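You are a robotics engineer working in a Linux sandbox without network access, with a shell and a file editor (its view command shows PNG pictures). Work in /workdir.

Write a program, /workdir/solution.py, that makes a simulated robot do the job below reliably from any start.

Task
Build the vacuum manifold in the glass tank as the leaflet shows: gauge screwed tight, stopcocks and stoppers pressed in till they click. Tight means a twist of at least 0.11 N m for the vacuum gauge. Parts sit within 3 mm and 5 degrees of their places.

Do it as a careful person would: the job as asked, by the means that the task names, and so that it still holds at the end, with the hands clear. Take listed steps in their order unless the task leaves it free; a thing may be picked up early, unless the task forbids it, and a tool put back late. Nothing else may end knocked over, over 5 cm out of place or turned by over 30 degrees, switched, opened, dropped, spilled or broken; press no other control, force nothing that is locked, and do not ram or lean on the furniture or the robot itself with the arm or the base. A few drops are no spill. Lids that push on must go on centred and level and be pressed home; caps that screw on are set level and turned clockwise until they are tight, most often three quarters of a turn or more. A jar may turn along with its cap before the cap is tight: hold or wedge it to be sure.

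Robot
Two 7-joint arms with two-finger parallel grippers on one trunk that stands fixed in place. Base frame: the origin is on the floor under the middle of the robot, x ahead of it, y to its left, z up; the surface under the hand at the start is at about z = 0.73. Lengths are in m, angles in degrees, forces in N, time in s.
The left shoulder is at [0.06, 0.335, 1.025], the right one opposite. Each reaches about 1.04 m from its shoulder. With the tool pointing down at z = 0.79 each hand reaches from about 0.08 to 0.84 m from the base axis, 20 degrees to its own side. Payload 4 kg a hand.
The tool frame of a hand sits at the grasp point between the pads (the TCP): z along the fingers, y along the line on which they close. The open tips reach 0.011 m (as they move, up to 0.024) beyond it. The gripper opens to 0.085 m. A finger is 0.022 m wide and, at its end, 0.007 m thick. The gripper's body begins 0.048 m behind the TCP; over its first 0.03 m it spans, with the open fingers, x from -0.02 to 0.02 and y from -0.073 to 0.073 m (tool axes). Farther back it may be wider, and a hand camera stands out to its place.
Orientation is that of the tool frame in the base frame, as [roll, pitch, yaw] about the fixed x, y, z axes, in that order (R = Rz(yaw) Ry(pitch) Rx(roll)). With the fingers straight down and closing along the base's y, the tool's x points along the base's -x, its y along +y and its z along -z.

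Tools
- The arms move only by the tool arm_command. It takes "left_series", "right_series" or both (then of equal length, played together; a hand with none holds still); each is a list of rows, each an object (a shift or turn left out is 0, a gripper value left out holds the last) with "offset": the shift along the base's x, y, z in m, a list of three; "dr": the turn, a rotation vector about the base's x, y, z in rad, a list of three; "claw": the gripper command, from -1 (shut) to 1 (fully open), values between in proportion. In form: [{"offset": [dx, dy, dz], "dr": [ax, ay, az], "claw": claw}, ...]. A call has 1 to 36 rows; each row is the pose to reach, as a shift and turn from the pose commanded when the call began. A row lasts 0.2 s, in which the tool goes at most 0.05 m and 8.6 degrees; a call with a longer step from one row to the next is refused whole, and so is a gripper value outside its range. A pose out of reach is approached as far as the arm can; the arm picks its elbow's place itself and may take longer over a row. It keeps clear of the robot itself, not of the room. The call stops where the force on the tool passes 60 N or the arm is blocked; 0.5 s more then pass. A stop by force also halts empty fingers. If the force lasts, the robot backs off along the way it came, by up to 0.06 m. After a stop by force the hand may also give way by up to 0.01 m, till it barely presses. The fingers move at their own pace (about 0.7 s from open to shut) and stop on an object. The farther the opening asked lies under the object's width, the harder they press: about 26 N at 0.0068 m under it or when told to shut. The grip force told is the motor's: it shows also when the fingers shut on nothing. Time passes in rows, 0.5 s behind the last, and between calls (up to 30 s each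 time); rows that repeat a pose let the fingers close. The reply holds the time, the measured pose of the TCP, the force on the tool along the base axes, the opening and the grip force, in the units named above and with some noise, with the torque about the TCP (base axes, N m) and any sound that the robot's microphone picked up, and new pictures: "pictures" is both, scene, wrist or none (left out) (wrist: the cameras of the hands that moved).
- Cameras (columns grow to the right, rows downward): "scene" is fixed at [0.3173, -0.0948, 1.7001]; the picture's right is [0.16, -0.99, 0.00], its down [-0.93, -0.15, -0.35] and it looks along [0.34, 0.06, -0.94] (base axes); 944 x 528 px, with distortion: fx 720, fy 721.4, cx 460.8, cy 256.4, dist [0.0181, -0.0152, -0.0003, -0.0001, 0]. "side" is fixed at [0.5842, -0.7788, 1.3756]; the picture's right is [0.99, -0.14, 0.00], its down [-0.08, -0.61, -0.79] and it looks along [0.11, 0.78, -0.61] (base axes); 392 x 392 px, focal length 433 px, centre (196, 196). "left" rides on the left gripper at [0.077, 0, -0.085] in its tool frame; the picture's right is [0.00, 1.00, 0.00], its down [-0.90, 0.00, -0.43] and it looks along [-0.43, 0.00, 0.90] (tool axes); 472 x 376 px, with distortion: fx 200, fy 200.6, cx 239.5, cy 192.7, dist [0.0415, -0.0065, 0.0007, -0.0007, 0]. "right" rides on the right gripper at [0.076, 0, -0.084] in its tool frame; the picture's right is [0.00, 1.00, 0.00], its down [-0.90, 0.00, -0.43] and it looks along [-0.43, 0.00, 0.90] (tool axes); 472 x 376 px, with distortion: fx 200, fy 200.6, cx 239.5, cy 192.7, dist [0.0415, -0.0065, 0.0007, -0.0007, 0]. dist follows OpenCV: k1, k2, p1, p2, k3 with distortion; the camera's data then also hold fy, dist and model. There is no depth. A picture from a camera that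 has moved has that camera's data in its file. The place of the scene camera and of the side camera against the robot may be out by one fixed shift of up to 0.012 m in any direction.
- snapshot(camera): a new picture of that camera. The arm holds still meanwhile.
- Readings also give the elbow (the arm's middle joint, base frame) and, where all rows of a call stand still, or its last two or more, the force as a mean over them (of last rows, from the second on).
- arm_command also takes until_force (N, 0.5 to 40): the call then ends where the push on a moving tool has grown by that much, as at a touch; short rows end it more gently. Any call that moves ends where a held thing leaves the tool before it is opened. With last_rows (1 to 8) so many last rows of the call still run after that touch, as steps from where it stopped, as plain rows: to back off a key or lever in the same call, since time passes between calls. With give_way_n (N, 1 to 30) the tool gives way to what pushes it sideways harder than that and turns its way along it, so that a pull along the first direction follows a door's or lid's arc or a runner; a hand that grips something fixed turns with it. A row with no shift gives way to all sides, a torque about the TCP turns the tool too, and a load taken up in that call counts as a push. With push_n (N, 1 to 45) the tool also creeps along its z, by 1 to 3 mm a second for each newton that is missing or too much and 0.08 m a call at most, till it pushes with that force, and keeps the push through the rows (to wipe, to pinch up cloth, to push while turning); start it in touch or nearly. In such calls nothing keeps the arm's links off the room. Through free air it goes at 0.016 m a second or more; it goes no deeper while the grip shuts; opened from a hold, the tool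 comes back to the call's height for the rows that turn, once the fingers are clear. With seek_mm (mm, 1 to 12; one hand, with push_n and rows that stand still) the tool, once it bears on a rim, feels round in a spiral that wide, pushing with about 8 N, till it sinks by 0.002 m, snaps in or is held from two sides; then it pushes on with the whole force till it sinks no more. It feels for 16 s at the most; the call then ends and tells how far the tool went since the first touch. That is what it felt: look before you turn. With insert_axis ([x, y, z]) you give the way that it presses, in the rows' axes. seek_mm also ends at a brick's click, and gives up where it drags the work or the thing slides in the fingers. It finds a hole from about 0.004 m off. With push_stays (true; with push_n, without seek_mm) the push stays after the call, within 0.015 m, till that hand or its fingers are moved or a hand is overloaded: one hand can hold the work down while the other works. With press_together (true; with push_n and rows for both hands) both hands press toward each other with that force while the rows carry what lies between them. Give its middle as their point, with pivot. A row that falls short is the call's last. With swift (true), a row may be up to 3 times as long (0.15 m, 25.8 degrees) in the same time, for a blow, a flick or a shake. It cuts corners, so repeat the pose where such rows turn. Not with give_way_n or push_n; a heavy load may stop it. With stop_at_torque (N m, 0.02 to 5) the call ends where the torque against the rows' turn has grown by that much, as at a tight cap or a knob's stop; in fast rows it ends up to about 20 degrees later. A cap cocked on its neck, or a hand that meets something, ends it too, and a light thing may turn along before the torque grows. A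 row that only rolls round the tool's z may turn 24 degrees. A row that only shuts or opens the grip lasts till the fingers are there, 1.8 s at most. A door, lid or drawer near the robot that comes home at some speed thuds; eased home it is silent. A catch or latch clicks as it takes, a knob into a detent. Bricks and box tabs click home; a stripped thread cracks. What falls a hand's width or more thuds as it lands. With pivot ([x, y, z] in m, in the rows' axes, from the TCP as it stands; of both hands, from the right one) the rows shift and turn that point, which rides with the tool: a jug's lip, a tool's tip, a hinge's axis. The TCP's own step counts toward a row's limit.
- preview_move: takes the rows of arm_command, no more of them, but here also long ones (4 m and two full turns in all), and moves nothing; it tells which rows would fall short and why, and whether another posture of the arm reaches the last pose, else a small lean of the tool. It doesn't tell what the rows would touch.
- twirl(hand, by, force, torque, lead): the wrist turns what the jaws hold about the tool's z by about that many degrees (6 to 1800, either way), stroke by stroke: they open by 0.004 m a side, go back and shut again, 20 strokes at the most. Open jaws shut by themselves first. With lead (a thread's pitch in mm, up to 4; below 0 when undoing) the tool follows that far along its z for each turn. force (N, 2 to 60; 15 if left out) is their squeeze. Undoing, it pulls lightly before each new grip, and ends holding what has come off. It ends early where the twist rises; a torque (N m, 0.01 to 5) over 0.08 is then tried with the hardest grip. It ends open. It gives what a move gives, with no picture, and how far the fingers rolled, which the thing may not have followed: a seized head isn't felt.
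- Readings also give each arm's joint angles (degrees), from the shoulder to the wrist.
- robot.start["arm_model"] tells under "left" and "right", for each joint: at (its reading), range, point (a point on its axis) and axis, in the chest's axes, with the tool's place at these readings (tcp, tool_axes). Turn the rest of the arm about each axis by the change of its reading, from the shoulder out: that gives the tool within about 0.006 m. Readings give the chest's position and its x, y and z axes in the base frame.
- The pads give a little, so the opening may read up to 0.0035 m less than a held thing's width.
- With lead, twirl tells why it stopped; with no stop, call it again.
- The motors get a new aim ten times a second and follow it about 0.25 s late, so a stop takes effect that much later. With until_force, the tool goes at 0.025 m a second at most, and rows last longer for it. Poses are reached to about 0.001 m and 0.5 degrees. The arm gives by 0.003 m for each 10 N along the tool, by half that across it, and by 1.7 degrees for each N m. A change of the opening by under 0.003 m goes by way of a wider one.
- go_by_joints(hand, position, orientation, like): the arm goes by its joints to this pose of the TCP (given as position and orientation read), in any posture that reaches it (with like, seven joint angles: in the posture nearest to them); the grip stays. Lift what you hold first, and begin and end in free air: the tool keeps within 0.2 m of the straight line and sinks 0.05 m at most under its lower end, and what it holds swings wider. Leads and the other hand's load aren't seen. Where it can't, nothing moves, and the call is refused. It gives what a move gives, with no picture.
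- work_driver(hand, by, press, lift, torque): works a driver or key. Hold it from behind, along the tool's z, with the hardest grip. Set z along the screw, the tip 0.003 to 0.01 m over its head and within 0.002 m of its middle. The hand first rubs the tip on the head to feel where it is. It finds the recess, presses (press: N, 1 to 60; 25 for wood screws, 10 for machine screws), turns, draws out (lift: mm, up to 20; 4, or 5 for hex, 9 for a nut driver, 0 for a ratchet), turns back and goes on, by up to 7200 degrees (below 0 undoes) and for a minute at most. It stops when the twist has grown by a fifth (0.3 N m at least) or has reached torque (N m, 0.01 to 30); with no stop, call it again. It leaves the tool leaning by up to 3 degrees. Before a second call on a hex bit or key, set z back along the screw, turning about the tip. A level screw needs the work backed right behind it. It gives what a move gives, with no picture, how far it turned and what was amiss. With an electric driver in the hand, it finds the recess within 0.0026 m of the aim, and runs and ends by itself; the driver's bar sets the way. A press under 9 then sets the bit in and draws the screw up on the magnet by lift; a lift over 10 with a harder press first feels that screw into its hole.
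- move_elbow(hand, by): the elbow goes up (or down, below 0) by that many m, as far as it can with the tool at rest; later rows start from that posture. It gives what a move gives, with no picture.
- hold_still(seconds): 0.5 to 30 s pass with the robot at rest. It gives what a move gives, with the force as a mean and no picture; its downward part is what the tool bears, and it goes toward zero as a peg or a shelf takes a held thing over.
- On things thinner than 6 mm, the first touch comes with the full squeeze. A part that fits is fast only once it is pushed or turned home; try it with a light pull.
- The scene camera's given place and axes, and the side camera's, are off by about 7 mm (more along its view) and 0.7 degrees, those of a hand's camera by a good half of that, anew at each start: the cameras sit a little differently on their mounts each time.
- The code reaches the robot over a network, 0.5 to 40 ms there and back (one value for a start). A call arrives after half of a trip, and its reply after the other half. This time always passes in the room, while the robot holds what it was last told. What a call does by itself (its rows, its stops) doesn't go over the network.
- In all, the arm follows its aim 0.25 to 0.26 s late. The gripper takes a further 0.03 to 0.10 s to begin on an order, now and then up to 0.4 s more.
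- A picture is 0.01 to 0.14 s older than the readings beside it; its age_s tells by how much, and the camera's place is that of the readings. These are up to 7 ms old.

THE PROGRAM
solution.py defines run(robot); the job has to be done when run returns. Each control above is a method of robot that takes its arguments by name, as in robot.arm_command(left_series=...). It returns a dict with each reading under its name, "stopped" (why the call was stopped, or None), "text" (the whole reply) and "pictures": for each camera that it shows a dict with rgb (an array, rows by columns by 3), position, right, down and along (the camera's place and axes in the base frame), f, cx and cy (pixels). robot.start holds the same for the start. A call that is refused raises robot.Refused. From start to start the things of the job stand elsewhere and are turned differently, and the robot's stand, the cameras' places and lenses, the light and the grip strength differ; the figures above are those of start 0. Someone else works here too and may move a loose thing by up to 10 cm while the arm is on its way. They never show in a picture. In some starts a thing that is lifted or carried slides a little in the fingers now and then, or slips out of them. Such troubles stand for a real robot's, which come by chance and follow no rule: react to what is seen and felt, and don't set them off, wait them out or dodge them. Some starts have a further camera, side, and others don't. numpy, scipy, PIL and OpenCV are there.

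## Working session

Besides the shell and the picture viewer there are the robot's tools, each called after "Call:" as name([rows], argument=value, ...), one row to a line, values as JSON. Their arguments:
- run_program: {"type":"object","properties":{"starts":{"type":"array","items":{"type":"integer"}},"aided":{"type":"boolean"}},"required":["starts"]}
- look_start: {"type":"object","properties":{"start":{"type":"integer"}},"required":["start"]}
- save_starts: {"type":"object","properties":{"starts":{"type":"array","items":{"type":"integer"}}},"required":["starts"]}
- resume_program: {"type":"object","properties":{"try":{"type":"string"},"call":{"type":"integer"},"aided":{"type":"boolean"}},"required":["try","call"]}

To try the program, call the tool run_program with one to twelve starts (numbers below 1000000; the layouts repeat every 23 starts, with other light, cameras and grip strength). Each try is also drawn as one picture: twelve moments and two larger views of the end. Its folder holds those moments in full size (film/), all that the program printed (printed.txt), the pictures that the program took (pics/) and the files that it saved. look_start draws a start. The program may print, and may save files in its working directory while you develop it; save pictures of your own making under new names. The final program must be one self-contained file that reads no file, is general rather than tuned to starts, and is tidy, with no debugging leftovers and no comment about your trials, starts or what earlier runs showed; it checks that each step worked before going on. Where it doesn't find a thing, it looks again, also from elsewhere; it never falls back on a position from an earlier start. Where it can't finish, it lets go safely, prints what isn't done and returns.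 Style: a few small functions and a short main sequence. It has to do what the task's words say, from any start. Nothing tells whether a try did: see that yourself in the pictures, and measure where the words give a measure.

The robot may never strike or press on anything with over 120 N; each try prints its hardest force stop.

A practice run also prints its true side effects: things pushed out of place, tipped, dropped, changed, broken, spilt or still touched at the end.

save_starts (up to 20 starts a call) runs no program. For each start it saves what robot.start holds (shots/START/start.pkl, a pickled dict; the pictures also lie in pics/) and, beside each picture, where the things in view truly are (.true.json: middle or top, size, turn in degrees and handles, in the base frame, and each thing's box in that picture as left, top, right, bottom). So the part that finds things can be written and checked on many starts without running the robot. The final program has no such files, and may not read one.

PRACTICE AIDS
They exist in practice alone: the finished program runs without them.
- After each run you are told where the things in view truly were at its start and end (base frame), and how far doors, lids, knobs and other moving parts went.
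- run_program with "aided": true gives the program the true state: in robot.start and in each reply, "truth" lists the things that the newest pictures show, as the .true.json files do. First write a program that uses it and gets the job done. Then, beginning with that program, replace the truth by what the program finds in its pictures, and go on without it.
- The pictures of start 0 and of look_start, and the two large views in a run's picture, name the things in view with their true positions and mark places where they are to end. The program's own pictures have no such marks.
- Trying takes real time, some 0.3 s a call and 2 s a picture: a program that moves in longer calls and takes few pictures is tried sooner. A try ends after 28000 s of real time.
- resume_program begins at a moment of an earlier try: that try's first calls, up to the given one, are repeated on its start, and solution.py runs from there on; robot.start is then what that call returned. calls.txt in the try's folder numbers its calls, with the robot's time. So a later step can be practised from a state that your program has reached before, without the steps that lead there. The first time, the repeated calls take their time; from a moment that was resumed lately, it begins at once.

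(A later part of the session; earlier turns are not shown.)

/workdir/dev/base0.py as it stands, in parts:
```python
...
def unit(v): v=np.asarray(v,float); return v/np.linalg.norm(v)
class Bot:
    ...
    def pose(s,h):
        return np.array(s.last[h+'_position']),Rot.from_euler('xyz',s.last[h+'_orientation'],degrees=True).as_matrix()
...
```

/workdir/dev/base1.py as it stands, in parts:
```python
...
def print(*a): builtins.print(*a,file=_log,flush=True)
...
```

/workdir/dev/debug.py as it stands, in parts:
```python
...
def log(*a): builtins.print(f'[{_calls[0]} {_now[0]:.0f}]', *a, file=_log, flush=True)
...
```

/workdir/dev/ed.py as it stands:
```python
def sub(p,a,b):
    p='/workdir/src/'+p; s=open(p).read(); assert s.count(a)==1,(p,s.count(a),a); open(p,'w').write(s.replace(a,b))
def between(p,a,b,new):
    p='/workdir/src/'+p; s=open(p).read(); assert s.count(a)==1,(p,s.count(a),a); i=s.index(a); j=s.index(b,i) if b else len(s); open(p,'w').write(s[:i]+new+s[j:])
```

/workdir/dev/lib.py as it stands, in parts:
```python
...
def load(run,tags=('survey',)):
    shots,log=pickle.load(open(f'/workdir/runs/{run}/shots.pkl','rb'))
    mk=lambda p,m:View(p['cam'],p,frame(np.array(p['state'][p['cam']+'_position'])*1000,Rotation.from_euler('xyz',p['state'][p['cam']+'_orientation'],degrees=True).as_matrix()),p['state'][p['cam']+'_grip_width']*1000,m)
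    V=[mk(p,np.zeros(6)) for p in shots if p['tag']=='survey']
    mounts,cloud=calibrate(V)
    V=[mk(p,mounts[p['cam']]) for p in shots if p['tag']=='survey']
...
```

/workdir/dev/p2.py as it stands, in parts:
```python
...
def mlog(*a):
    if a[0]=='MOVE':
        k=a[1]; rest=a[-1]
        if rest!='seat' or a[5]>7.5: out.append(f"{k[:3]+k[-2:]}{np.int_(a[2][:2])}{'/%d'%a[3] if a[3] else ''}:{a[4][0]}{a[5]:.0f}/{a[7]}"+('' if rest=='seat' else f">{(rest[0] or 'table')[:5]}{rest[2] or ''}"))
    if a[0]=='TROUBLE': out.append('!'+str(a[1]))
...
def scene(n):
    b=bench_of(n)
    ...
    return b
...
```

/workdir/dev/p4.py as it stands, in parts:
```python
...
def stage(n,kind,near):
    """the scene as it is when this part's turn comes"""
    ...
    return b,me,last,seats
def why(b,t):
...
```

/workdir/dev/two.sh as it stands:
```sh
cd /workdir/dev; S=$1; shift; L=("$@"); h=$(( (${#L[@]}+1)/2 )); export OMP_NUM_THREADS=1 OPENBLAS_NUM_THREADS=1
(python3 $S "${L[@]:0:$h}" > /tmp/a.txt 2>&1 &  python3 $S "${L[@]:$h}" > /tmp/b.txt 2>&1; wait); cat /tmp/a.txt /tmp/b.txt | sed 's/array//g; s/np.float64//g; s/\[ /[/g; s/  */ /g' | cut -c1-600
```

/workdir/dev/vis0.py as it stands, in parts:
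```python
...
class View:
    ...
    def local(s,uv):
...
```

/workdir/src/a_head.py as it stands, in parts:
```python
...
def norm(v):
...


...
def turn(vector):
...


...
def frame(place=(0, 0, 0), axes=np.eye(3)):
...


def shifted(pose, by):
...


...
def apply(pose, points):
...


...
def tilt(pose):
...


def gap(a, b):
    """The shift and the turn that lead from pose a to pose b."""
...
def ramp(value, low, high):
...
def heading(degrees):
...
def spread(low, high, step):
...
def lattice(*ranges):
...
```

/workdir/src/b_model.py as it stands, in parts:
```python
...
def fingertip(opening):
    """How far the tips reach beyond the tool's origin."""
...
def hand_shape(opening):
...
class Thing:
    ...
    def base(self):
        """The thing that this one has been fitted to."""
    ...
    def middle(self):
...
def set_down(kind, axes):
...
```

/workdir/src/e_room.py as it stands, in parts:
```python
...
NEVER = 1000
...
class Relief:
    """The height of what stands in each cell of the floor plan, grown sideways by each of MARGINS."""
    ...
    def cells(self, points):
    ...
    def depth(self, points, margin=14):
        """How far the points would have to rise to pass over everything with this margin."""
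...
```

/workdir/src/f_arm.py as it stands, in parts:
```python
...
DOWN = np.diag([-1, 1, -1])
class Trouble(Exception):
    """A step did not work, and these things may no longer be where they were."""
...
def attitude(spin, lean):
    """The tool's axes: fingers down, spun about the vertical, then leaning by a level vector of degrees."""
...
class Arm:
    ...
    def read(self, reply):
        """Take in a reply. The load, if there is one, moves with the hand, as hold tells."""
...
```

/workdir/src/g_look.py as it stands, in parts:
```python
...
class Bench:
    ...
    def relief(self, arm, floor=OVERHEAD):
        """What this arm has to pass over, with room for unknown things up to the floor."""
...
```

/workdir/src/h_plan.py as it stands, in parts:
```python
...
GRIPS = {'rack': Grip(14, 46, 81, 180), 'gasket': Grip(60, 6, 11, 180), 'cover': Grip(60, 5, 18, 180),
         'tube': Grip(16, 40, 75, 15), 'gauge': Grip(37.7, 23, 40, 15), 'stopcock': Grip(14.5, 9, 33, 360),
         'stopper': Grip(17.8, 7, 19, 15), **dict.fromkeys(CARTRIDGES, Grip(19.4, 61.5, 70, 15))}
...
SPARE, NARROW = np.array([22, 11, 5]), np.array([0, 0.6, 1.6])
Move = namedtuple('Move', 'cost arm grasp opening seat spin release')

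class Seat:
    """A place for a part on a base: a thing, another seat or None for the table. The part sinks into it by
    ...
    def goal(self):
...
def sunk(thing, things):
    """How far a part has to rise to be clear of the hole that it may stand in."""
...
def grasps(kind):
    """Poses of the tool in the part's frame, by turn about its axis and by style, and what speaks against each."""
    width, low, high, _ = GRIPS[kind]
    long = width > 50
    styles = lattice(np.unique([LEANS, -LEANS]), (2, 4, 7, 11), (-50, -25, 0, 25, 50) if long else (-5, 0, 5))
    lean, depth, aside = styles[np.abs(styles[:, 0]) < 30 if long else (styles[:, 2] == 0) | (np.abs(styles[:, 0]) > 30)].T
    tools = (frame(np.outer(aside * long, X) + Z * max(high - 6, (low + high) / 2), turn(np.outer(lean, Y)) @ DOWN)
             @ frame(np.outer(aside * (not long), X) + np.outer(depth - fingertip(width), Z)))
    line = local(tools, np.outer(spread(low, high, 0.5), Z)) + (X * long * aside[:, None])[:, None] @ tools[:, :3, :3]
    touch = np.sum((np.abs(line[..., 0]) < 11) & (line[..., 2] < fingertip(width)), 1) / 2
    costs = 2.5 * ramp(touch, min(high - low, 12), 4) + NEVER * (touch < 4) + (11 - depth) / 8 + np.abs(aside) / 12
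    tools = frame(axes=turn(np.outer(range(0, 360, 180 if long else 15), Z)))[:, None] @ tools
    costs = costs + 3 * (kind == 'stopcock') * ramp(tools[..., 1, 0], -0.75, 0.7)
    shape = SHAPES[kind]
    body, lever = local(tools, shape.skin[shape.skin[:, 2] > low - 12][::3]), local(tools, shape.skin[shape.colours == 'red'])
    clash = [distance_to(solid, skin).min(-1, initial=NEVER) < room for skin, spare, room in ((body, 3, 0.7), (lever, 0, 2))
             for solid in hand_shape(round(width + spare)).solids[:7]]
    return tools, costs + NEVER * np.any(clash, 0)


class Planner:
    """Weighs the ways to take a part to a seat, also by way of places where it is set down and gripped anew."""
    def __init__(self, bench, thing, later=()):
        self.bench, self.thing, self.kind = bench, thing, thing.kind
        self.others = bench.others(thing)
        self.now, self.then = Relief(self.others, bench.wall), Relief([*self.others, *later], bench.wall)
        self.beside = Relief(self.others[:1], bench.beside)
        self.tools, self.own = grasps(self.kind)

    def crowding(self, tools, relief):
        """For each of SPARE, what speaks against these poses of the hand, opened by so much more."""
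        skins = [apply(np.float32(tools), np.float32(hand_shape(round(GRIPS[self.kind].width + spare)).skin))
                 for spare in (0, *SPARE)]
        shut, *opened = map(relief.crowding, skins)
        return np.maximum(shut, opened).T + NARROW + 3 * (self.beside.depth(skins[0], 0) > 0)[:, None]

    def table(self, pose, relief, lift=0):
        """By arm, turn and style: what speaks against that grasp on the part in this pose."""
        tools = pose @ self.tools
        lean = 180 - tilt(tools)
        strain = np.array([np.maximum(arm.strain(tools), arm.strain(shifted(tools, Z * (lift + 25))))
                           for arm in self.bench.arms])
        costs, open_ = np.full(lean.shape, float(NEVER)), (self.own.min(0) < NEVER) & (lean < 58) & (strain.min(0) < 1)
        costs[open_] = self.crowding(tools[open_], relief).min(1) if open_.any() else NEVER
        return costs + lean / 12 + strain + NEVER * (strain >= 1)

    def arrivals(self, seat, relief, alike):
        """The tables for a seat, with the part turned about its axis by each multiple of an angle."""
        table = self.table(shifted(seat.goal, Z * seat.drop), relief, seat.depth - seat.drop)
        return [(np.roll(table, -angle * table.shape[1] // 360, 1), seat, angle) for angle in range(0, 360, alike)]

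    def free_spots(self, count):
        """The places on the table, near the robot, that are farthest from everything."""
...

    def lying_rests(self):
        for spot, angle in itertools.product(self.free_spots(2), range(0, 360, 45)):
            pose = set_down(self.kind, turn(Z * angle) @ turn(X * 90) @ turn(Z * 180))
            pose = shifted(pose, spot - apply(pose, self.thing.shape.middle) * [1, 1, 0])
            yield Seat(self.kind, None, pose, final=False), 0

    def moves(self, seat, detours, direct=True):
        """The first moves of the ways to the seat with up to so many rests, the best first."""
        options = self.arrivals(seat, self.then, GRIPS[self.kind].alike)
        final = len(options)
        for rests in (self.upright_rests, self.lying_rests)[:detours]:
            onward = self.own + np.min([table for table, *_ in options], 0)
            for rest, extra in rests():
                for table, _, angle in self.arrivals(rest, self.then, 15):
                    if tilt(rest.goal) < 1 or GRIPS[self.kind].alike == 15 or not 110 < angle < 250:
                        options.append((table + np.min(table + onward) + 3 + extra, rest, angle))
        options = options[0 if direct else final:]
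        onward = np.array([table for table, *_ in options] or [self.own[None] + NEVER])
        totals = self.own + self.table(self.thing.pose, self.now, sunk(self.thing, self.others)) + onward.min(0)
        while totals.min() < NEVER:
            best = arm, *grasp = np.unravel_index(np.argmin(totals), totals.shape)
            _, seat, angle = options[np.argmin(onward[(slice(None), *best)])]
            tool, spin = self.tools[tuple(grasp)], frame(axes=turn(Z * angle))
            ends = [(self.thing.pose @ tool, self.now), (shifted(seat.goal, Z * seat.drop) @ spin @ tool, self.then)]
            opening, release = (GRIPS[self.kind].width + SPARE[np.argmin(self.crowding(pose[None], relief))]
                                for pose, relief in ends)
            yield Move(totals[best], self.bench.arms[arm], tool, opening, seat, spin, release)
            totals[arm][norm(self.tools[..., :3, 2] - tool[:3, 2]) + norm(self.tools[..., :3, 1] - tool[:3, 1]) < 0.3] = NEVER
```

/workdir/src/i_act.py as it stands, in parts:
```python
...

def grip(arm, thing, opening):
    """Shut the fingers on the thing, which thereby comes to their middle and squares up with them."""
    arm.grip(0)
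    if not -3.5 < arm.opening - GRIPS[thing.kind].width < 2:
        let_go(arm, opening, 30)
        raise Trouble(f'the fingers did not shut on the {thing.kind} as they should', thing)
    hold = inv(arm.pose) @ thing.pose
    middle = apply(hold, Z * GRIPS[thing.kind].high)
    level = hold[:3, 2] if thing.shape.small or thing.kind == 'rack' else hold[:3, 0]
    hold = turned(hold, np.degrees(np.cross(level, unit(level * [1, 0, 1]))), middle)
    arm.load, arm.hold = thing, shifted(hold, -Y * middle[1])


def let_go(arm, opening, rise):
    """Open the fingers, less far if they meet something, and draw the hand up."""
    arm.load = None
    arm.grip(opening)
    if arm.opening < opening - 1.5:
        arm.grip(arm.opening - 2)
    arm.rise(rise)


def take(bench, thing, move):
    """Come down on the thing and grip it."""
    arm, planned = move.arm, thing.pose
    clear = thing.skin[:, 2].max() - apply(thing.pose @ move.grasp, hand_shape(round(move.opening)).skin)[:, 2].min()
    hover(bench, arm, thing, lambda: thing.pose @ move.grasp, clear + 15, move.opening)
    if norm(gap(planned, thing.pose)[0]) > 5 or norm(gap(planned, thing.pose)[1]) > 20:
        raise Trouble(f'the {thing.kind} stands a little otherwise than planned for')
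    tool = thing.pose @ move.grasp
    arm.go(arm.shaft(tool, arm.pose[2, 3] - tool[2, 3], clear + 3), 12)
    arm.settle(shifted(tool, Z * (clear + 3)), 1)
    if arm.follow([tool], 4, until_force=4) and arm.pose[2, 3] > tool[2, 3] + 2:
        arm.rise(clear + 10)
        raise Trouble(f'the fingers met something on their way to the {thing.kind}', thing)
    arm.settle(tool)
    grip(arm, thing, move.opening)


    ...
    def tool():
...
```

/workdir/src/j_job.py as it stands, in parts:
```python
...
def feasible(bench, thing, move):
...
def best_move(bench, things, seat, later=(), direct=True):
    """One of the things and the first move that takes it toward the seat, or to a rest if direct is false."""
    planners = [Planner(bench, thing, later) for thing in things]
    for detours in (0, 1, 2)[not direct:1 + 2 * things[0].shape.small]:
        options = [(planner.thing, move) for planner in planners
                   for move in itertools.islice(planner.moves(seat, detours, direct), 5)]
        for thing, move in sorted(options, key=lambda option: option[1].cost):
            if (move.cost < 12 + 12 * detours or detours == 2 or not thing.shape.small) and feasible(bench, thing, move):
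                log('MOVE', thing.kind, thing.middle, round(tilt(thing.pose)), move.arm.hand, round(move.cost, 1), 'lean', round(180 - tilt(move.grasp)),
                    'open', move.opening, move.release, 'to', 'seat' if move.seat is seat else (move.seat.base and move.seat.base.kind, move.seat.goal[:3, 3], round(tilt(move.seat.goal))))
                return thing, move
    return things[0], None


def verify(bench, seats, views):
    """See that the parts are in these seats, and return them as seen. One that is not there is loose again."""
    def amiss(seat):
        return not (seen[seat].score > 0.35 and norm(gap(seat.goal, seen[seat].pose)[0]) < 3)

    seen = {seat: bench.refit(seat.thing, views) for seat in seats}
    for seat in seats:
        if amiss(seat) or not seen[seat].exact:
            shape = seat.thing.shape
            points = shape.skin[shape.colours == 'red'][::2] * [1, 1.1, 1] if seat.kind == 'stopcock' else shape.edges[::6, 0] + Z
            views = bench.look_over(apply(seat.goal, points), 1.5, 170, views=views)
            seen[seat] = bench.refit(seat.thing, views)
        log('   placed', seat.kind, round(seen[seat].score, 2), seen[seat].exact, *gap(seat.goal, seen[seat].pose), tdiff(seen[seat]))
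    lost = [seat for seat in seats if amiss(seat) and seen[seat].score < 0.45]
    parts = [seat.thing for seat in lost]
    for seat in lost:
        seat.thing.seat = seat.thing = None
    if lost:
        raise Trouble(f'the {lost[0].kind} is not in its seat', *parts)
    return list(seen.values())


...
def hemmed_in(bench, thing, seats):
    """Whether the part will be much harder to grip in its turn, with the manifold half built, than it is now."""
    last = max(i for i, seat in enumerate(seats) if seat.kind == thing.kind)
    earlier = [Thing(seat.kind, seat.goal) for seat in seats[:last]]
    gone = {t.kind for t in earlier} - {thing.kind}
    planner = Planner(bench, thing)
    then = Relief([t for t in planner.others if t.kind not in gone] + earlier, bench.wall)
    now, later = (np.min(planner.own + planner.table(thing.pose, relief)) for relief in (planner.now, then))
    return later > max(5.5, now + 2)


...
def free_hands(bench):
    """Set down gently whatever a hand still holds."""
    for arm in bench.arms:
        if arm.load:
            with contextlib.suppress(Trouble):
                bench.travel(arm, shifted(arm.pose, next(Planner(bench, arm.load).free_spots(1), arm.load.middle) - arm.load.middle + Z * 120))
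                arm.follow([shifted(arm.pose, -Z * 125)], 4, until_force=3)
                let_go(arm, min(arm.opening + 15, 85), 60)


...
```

View /workdir/pics/a.png

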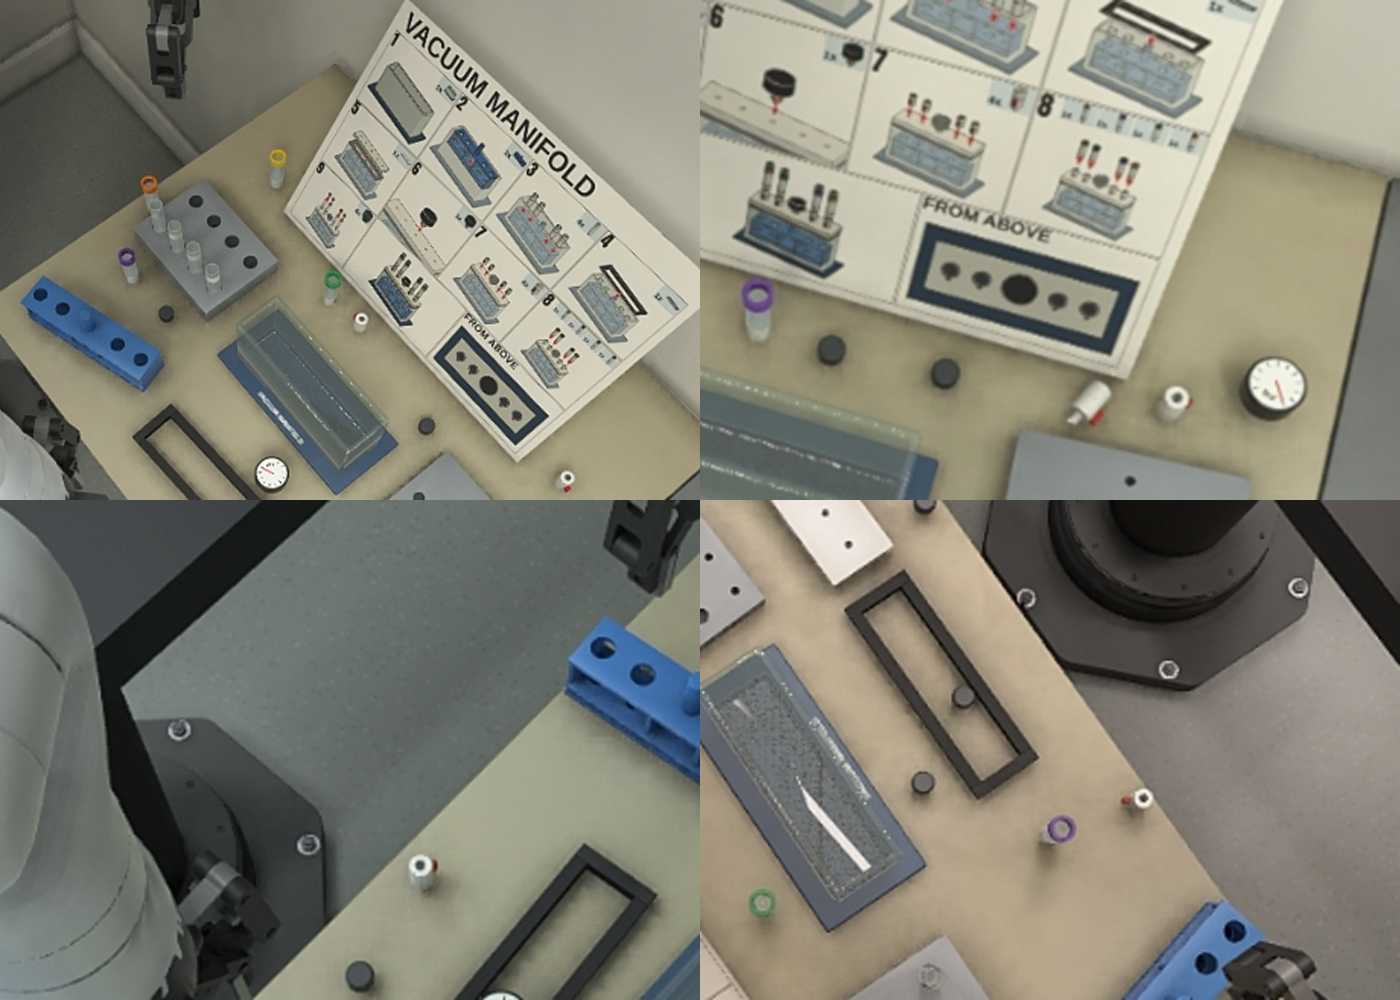

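```bash
cd /workdir/dev; python3 - <<'E'
from ed import *
sub('h_plan.py',"Move = namedtuple('Move', 'cost arm grasp opening seat spin release')","Move = namedtuple('Move', 'cost arm grasp width opening seat spin release')")
sub('h_plan.py',"if long else (-5, 0, 5))","if long else (-9, -5, 0, 5, 9))")
sub('h_plan.py',"""    tools = (frame(np.outer(aside * long, X) + Z * max(high - 6, (low + high) / 2), turn(np.outer(lean, Y)) @ DOWN)
""","""    height = np.where(np.abs(lean) > 90, min(low + 6, (low + high) / 2), max(high - 6, (low + high) / 2))
    tools = (frame(np.outer(aside * long, X) + np.outer(height, Z), turn(np.outer(lean, Y)) @ DOWN)
""")
sub('h_plan.py',"""        self.bench, self.thing, self.kind = bench, thing, thing.kind
""","""        self.bench, self.thing, self.kind, self.width = bench, thing, thing.kind, GRIPS[thing.kind].width
""")
between('h_plan.py',"    def crowding(self, tools, relief):","    def table(",'''    def crowding(self, tools, relief, width):
        """For each of SPARE, what speaks against these poses of the hand, opened by so much more than the width."""
        skins = [apply(np.float32(tools), np.float32(hand_shape(min(round(width + spare), 85)).skin)) for spare in (0, *SPARE)]
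        shut, *opened = map(relief.crowding, skins)
        return np.maximum(shut, opened).T + NARROW + 3 * (self.beside.depth(skins[0], 0) > 0)[:, None]

    def opening(self, tool, relief, width):
        return min(width + SPARE[np.argmin(self.crowding(tool[None], relief, width))], 85)

    def effort(self, tools, lift=0):
        """By arm, how hard it is to reach these poses and to rise from them."""
        strain = np.array([np.maximum(arm.strain(tools), arm.strain(shifted(tools, Z * (lift + 25))))
                           for arm in self.bench.arms])
        lean = 180 - tilt(tools)
        return lean / 12 + strain + NEVER * ((strain >= 1) | (lean > 58))

''')
between('h_plan.py',"        tools = pose @ self.tools\n        lean = 180","    def arrivals(",'''        tools = pose @ self.tools
        effort, costs = self.effort(tools, lift), np.full(tools.shape[:2], float(NEVER))
        open_ = self.own + effort.min(0) < NEVER if self.kind != 'stopcock' else self.own.min(0) + effort.min(0) < NEVER
        costs[open_] = self.crowding(tools[open_], relief, self.width).min(1) if open_.any() else NEVER
        return costs + effort

''')
sub('h_plan.py',"open_ = self.own + effort.min(0) < NEVER if self.kind != 'stopcock' else self.own.min(0) + effort.min(0) < NEVER","open_ = self.own.min(0) + effort.min(0) < NEVER")
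between('h_plan.py',"            ends = [(self.thing.pose @ tool","            totals[arm][norm",'''            opening = self.opening(self.thing.pose @ tool, self.now, self.width)
            release = self.opening(shifted(seat.goal, Z * seat.drop) @ spin @ tool, self.then, self.width)
            yield Move(totals[best], self.bench.arms[arm], tool, self.width, opening, seat, spin, release)
''')
s=open('/workdir/src/h_plan.py').read().rstrip('\n')+'''

    def pinches(self):
        """Moves that take the part as it lies, by any grasp that holds it, to a free place; the best first."""
        thing, leans = self.thing, np.r_[[(0, 0)], lattice((12, 24, 36, 48, 56), range(0, 360, 20))]
        spin, lean = lattice(range(0, 360, 15), range(len(leans))).T
        axes = attitude(spin, heading(leans[lean, 1]) * leans[lean, :1])
        tools = frame(thing.middle, axes[np.abs(axes[:, 2, 1]) < 0.3])
        tools = tools[self.effort(tools).min(0) < NEVER][:, None] @ frame(lattice((-12, -6, 0, 6, 12), [0], (-20, -16, -12)))
        tools, widths, costs = pinched(thing, tools.reshape(-1, 4, 4))
        costs, openings = costs + self.effort(tools, sunk(thing, self.others)), widths + 0
        itself = Relief([thing], 0)
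        for width in np.unique(widths):
            some, spares = widths == width, np.minimum(width + SPARE, 85)
            crowding = self.crowding(tools[some], self.now, width) + NEVER * np.transpose(
                [itself.depth(apply(tools[some], hand_shape(opening).skin), 0) > 0 for opening in spares])
            costs[:, some], openings[some] = costs[:, some] + crowding.min(1), spares[crowding.argmin(1)]
        lying = shifted(thing.pose, -thing.middle * [1, 1, 0] - Z * thing.skin[:, 2].min())
        rests = np.array([frame(spot, turn(Z * angle)) @ lying for spot in self.free_spots(2) for angle in range(0, 360, 30)])
        for arm, i in sorted(np.argwhere(costs < NEVER), key=lambda at: costs[tuple(at)]) if len(rests) else ():
            grasp = inv(thing.pose) @ tools[i]
            there = self.effort(rests @ grasp)[arm] + self.crowding(rests @ grasp, self.now, widths[i])[:, 0]
            if there.min() < NEVER:
                rest = Seat(self.kind, None, rests[np.argmin(there)], final=False)
                yield Move(costs[arm, i], self.bench.arms[arm], grasp, widths[i], openings[i], rest, frame(), min(widths[i] + 22, 85))


def pinched(thing, tools):
    """Of these poses of the hand, centred on the part, those whose pads would meet it at two points across from
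    each other; with the width there, and what speaks against each."""
    skin = local(np.float32(tools), np.float32(thing.skin[::2]))
    inside = np.minimum(11 - np.abs(skin[..., 0]), fingertip(GRIPS[thing.kind].width) - skin[..., 2])
    contacts, margins = [], []
    for side in (-1, 1):
        out = np.where(inside > 0, side * skin[..., 1], -NEVER)
        touching = out > out.max(1, keepdims=True) - 0.4
        contacts.append(np.sum(skin * touching[..., None], 1) / touching.sum(1, keepdims=True))
        margins.append(np.max(inside * touching, 1))
    span, margin = contacts[1] - contacts[0], np.minimum(*margins)
    width, slant = np.int_(np.rint(np.clip(span[:, 1], 0, 85))), norm(unit(span)[:, ::2])
    good = (margin > 2.5) & (slant < 0.3) & (width > GRIPS[thing.kind].width - 4) & (width < 78)
    tools = tools @ frame((contacts[0] + contacts[1]) / 2 * Y + np.outer(fingertip(GRIPS[thing.kind].width) - fingertip(width), Z))
    return tools[good], width[good], (8 * slant + 4 * ramp(margin, 6, 2.5) + 8 * np.abs(tools[:, 2, 1]))[good]
'''
open('/workdir/src/h_plan.py','w').write(s)
between('i_act.py',"def grip(arm, thing, opening):","def let_go",'''def grip(move, thing):
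    """Shut the fingers on the thing, which thereby comes to their middle and squares up with them."""
    arm = move.arm
    arm.grip(0)
    if not GRIPS[thing.kind].width - 3.5 < arm.opening < move.width + 2:
        let_go(arm, move.opening, 30)
        raise Trouble(f'the fingers did not shut on the {thing.kind} as they should', thing)
    shift, turning = gap(frame(), inv(thing.pose @ move.grasp) @ arm.pose)
    arm.load, arm.hold = thing, inv(move.grasp @ frame(shift * [1, 0, 1], turn(turning * Y)))


''')
sub('i_act.py',"    grip(arm, thing, move.opening)\n","    grip(move, thing)\n")
between('j_job.py',"    planners = [Planner(bench, thing, later)","def verify(",'''    planners = [Planner(bench, thing, later) for thing in things]
    for detours in (0, 1, 2, 3)[not direct:1 + 3 * things[0].shape.small]:
        options = [(planner.thing, move) for planner in planners for move in
                   itertools.islice(planner.moves(seat, detours, direct) if detours < 3 else planner.pinches(), 5)]
        for thing, move in sorted(options, key=lambda option: option[1].cost):
            if (move.cost < 12 + 12 * detours or detours > 1 or not thing.shape.small) and feasible(bench, thing, move):
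                log('MOVE', thing.kind, thing.middle, round(tilt(thing.pose)), move.arm.hand + 'PINCH%d' % move.width * (detours == 3), round(move.cost, 1), 'lean', round(180 - tilt(move.grasp)), 'open', move.opening, move.release, 'to', 'seat' if move.seat is seat else (move.seat.base and move.seat.base.kind, move.seat.goal[:3, 3], round(tilt(move.seat.goal))))
                return thing, move
    return things[0], None


''')
sub('j_job.py',"return later > max(5.5, now + 2)","return later > np.clip(now + 2, 5.5, 20)")
E
sed -i 's/{a\[4\]\[0\]}{a\[5\]/{a[4][0]+a[4][4:].lstrip("t")+" "*(len(a[4])>5)}{a[5]/' p2.py; sed -i "s/lstrip(\"t\")+\" \"/lstrip('t')+' '/" p2.py; time bash two.sh p2.py 0 14 19 20 21 7
```

```text
0 84s | tubbe[640 145]:r10/16 gauge[710 -398]/180:r23/125>table90 gauge[521 31]/90:l8/55 screwr38/0 stock[736 -90]:r8/8 stock[904 -283]:r18/35>parts
14 169s purle[750 5]:r8/16>parts !there is no way to move the stopcock aside !there is no way to move the stopcock aside !there is no way to move the stopcock aside | tubbe[666 238]:l10/16 screwr38/0 stock[660 -365]:r9/8 stock[777 -262]:r8/8 !there is no way to take the stopcock to its place stoer[750 -44]:r18/25>table
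19 236s stock[732 -16]:r9/8>parts !there is no way to move the purple aside !there is no way to move the purple aside !there is no way to move the purple aside !there is no way to move the stopcock aside !there is no way to move the stopcock aside !there is no way to move the stopcock aside | tubbe[650 306]:l8/8 gauge[555 -8]:r6/0>parts screwl39/0 !there is no way to move the purple aside yelow[750 77]:l10/8>tube !there is no way to take the purple to its place
20 71s | tubbe[482 157]:l8/0 tubbe[533 106]:r10/8 screwr38/0 stock[916 -213]:r20/35>parts stock[817 -194]:r9/16 stock[950 -82]:r15/55 stoer[796 -33]:l15/35
21 278s | screwl38/0 stock[689 -206]:r8/8 stoer[556 -133]/180:rPINCH18 1/180>table180 stoer[512 -1]/180:lPINCH18 1/180>table180 stoer[492 85]/180:lPINCH18 1/180>table180 stoer[512 -1]/180:lPINCH18 1/180>table180 stoer[492 85]/180:lPINCH18 1/180>table180 stoer[512 -1]/180:lPINCH18 1/180>table180 stoer[492 85]/180:lPINCH18 1/180>table180 stoer[512 -1]/180:lPINCH18 1/180>table180 !the stopper did not reach its place
7 81s | tubbe[670 192]:l12/35 gauge[578 2]/89:l11/90>table90 screwl18/8 stock[454 -203]:r12/35 stoer[823 -261]:r8/35 stoer[788 -217]:r9/16 stoer[515 -87]/91:r16/35>table
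real	8m9.916s
user	12m43.045s
sys	0m47.780s
```

```bash
cd /workdir/dev; cat > p5.py <<'E'
from p4 import *
import lib
for n,k,near in ((14,'stopcock',(765,-212)),(19,'purple',(740,133)),(19,'stopcock',(710,117))):
    b=scene(n); t=min((t for t in b.things if t.kind==k),key=lambda t:norm(t.middle[:2]-near)); P=Planner(b,t); t0=time.time()
    keep={}
    def spy(thing,tools,f=pinched): r=f(thing,tools); keep['n']=len(tools); keep['r']=r; return r
    lib.pinched=spy; m=next(P.pinches(),None); lib.pinched=pinched
    tools,w,c=keep['r']; print(n,k,keep['n'],'good',len(w),Counter(w.tolist()),m and m.cost,round(time.time()-t0,1),'lever',t.pose[:3,1].round(2),'axis',t.pose[:3,2].round(2))
    res=[]
    for T,ww in zip(tools,w):
        sk=apply(T,hand_shape(min(ww+5,85)).skin); d=P.now.layers[0][P.now.cells(sk)]-sk[:,2]; j=d.argmax(); res.append((d[j],ww,180-tilt(T),T[2,1],*sk[j],Relief([t],0).depth(sk,0) if d[j]<3 else 9))
    res=np.array(res); print(res[np.argsort(res[:,0])[:5]].round(1))
b,t,seat,seats=stage(21,'stopper',(556,-133)); P,tab=why(b,t)
ok=tab.min(0)<NEVER; print(sorted({(round(180-tilt(T)),*np.round(local(T,Z*13.4)[[0,2]],1).tolist()) for T in P.tools[ok]}))
sk=apply(t.pose@P.tools[0],hand_shape(18).skin)[...,2].min(1); sel=(180-tilt(P.tools[0])>120)&(P.own[0]<NEVER)
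print(sorted(zip(sk[sel].round(1).tolist(),(180-tilt(P.tools[0]))[sel].round().tolist(),P.own[0][sel].round(1).tolist()))[-8:], t.skin[:,2].min())
E
python3 p5.py
```

```text
14 stopcock 5205 good 1545 Counter({34: 946, 29: 124, 20: 114, 28: 74, 33: 72, 26: 65, 27: 38, 24: 32, 21: 28, 23: 24, 22: 16, 25: 12}) None 1.2 lever [0.37 0.85 0.37] axis [ 0.91 -0.41  0.01]
[[  -0.4   20.     0.     0.   758.4 -234.4  730.4  -20.8]
 [  -0.4   20.     0.     0.   759.4 -188.8  730.4  -20.8]
 [   0.3   24.    12.    -0.1  755.4 -235.6  729.7  -14.4]
 [   0.6   26.    12.    -0.1  756.1 -238.5  729.4  -22.6]
 [   1.3   24.    12.    -0.1  749.5 -235.5  728.7   -7. ]]
19 purple 6270 good 866 Counter({70: 450, 71: 168, 62: 96, 16: 78, 61: 44, 69: 18, 60: 8, 59: 2, 17: 2}) None 0.9 lever [-0.01  0.06  1.  ] axis [ 0.2  -0.98  0.06]
[[  3.8  16.   48.    0.3 799.4 182.8 772.    9. ]
 [  5.5  16.   48.    0.1 794.6 187.5 759.9   9. ]
 [  6.3  17.   48.    0.3 799.4 179.6 769.4   9. ]
 [  7.3  16.   48.    0.1 793.1 194.4 758.1   9. ]
 [ 11.1  16.   56.    0.1 792.7 196.5 750.9   9. ]]
19 stopcock 7290 good 2478 Counter({34: 1125, 29: 288, 20: 274, 33: 260, 28: 191, 27: 89, 26: 88, 24: 58, 22: 35, 21: 34, 23: 24, 25: 12}) None 0.9 lever [-0.21  0.98  0.  ] axis [-0.98 -0.21  0.03]
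[[  4.7  20.   12.   -0.2 696.4 130.3 729.9   9. ]
 [  4.7  20.   12.    0.2 696.4 130.3 729.9   9. ]
 [  7.2  22.   12.    0.2 737.5 105.6 739.7   9. ]
 [  7.2  22.   12.   -0.2 737.5 105.6 739.7   9. ]
 [  8.6  20.   12.   -0.2 696.8 129.6 725.9   9. ]]
stopper [ 556 -133  739] own 1920 reach 856 free 47 best 6.6 part leans [125. 135.]
[(125, -9.3, 20.6), (125, -9.3, 22.6), (135, -9.3, 20.7), (135, -9.3, 22.7), (135, 9.3, 20.7), (135, 9.3, 22.7)]
[(730.3, 135.0, 2.5), (730.3, 135.0, 2.5), (731.7, 135.0, 2.6), (731.7, 135.0, 2.6), (732.0, 125.0, 2.7), (733.2, 125.0, 3.0), (733.2, 135.0, 2.8), (733.2, 135.0, 2.8)] 730.3752603507497
```

```bash
cd /workdir/dev; python3 - <<'E'
from ed import *
sub('h_plan.py',"[0], (-20, -16, -12)))","[0], range(-22, -9, 2)))")
between('h_plan.py',"    def lying_rests(self):","    def moves(",'''    def lying_rests(self):
        """A part that comes from upside down may have to be let go a little over the table."""
        heights = (0, 10) if tilt(self.thing.pose) > 135 else (0,)
        for spot, angle, height in itertools.product(self.free_spots(2), range(0, 360, 45), heights):
            pose = set_down(self.kind, turn(Z * angle) @ turn(X * 90) @ turn(Z * 180))
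            pose = shifted(pose, spot - apply(pose, self.thing.shape.middle) * [1, 1, 0] + Z * height)
            yield Seat(self.kind, None, pose, final=False), height

''')
sub('h_plan.py',"""        totals = self.own + self.table(self.thing.pose, self.now, sunk(self.thing, self.others)) + onward.min(0)
""","""        totals = self.pickups + onward.min(0)
""")
sub('h_plan.py',"""        self.tools, self.own = grasps(self.kind)
""","""        self.tools, self.own = grasps(self.kind)
        self.pickups = self.own + self.table(thing.pose, self.now, sunk(thing, self.others))
""")
sub('h_plan.py',"""        options = self.arrivals(seat, self.then, GRIPS[self.kind].alike)
""","""        if self.pickups.min() >= NEVER:
            return
        options = self.arrivals(seat, self.then, GRIPS[self.kind].alike)
""")
sub('h_plan.py',"""        thing, leans = self.thing, np.r_""","""        if self.pickups.min() < 5:
            return
        thing, leans = self.thing, np.r_""")
sub('j_job.py',"""    now, later = (np.min(planner.own + planner.table(thing.pose, relief)) for relief in (planner.now, then))
    return later > np.clip(now + 2, 5.5, 20)""","""    return np.min(planner.own + planner.table(thing.pose, then)) > np.clip(planner.pickups.min() + 2, 5.5, 20)""")
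sub('j_job.py',"next(Planner(bench, arm.load).free_spots(1), arm.load.middle)","next(Planner(bench, arm.load).free_spots(1), arm.load.middle)")
E
time timeout 550 bash two.sh p2.py 14 21 19
```

```text
14 59s purle[750 5]:r8/16>parts !there is no way to move the stopcock aside !there is no way to move the stopcock aside !there is no way to move the stopcock aside | tubbe[666 238]:l10/16 screwr38/0 stock[660 -365]:r9/8 stock[777 -262]:r8/8 !there is no way to take the stopcock to its place stoer[750 -44]:r18/25>table
21 55s | screwl38/0 stock[689 -206]:r8/8 stoer[556 -133]/180:r34/135>table90 stoer[512 -1]/90:r11/55
19 72s stock[732 -16]:r9/8>parts purle[740 133]/87:lPINCH16 14/123>table87 !there is no way to move the stopcock aside !there is no way to move the stopcock aside !there is no way to move the stopcock aside | tubbe[650 306]:l8/8 gauge[555 -8]:r6/0>parts screwl39/0 yelow[750 77]:l9/16>parts !there is no way to take the stopcock to its place purle[440 120]/87:l8/45
real	1m54.716s
user	2m51.452s
sys	0m11.345s
```

```bash
cd /workdir/dev; python3 - <<'E'
from ed import *
sub('h_plan.py',"[0], range(-22, -9, 2)))","[0], spread(-22, -10, 1.5)))")
sub('h_plan.py',"(margin > 2.5)","(margin > 1.2)")
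sub('h_plan.py',"ramp(margin, 6, 2.5)","ramp(margin, 5, 1)")
E
head -12 p5.py > p6.py; python3 p6.py 2>&1 | cut -c1-200; python3 - <<'E'
from lib import *
import glob
print(glob.glob('/workdir/runs/02[01]_start*'))
E
```

```text
14 stopcock 15615 good 6806 Counter({34: 3354, 20: 628, 28: 526, 29: 450, 27: 324, 26: 322, 33: 244, 24: 238, 23: 207, 21: 124, 25: 106, 22: 103, 19: 84, 15: 62, 16: 14, 17: 8, 14: 8, 32: 2, 30: 1, 31
[[  -6.7   14.    48.     0.1  772.5 -197.1  736.7   -2. ]
 [  -6.6   15.    36.    -0.1  755.9 -225.2  736.6    2. ]
 [  -5.7   14.    48.     0.1  773.5 -197.5  735.7   -0.1]
 [  -3.4   20.     0.     0.   759.4 -188.8  733.4  -23.8]
 [  -3.4   20.     0.     0.   758.4 -234.4  733.4  -23.8]]
19 purple 18810 good 3710 Counter({70: 1564, 71: 674, 62: 335, 16: 272, 61: 224, 69: 124, 60: 104, 47: 90, 54: 86, 55: 84, 48: 47, 68: 38, 59: 29, 51: 8, 56: 8, 66: 8, 17: 6, 52: 4, 65: 2, 50: 2, 58: 
[[ -3.   16.   36.   -0.1 728.9 121.2 743.3  -5.8]
 [ -3.   16.   36.    0.1 728.9 121.2 743.3  -5.8]
 [ -2.8  54.   12.   -0.1 800.6 102.  778.5   6. ]
 [ -2.4  16.   48.   -0.1 723.  124.1 740.   -4.7]
 [ -2.3  16.   36.   -0.1 722.9 124.8 739.9  -4.4]]
19 stopcock 21870 good 10861 Counter({34: 4323, 28: 1291, 33: 1021, 20: 1016, 29: 981, 27: 458, 24: 409, 26: 382, 22: 362, 23: 171, 30: 157, 25: 140, 21: 116, 19: 18, 17: 8, 15: 4, 31: 2, 32: 2}) None
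[[  0.9  22.   12.    0.2 700.8 135.2 733.6  -9.8]
 [  0.9  22.   12.   -0.2 700.8 135.2 733.6  -9.8]
 [  2.   22.   12.   -0.2 701.  135.  732.5 -10. ]
 [  2.   22.   12.    0.2 701.  135.  732.5 -10. ]
 [  2.4  22.   12.    0.2 700.7 135.  732.2  -8.8]]
['/workdir/runs/021_start14', '/workdir/runs/020_start23', '/workdir/runs/021_start18', '/workdir/runs/020_start43', '/workdir/runs/021_start19', '/workdir/runs/021_start16', '/workdir/runs/021_start15', '/workdir/runs/021_start17', '/workdir/runs/021_start11', '/workdir/runs/021_start22', '/workdir/runs/021_start10', '/workdir/runs/021_start12', '/workdir/runs/020_start32', '/workdir/runs/020_start30', '/workdir/runs/021_start13', '/workdir/runs/020_start28', '/workdir/runs/020_start24', '/workdir/runs/020_start26', '/workdir/runs/020_start27', '/workdir/runs/020_start25', '/workdir/runs/020_start29', '/workdir/runs/020_start31', '/workdir/runs/020_start44']
```

```bash
cd /workdir; ls; wc -l src/*.py; ls dev | head -100; ls runs | tail -20
```

```text
__pycache__
dev
pics
runs
shots
solution.py
src
start0
    90 src/a_head.py
   277 src/b_model.py
   202 src/c_view.py
   228 src/d_find.py
    79 src/e_room.py
   194 src/f_arm.py
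   207 src/g_look.py
   193 src/h_plan.py
   231 src/i_act.py
   209 src/j_job.py
  1910 total
aid.py
base0.py
base1.py
build.sh
c1.py
debug.py
det.sh
e1.py
e2.py
e3.py
e4.py
e5.py
e6.py
e7.py
e8.py
e9.py
ed.py
fix6.pkl
k1.py
kin.npy
lg.sh
lib.py
m1.py
m2.py
mosaic.py
old_survey_solution.py
p1.py
p2.py
p3.py
p4.py
p5.py
p6.py
res.sh
scenes
sub.py
sum.sh
t1.py
t10.py
t11.py
t12.py
t13.py
t14.py
t15.py
t16.py
t17.py
t18.py
t19.py
t2.py
t20.py
t21.py
t22.py
t23.py
t24.py
t25.py
t26.py
t27.py
t3.py
t30.py
t31.py
t32.py
t33.py
t34.py
t4.py
t40.py
t41.py
t42.py
t43.py
t44.py
t45.py
t46.py
t47.py
t48.py
t49.py
t5.py
t50.py
t51.py
t52.py
t53.py
t54.py
t55.py
t6.py
t7.py
t8.py
t9.py
tr.py
two.sh
v.py
vis0.py
024_start6
025_start6
026_start6
027_start6
028_start6
029_start6
030_start6
031_start6
032_start1
032_start12
032_start16
032_start3
032_start8
032_start9
033_start1
033_start12
033_start16
033_start3
033_start8
033_start9
```

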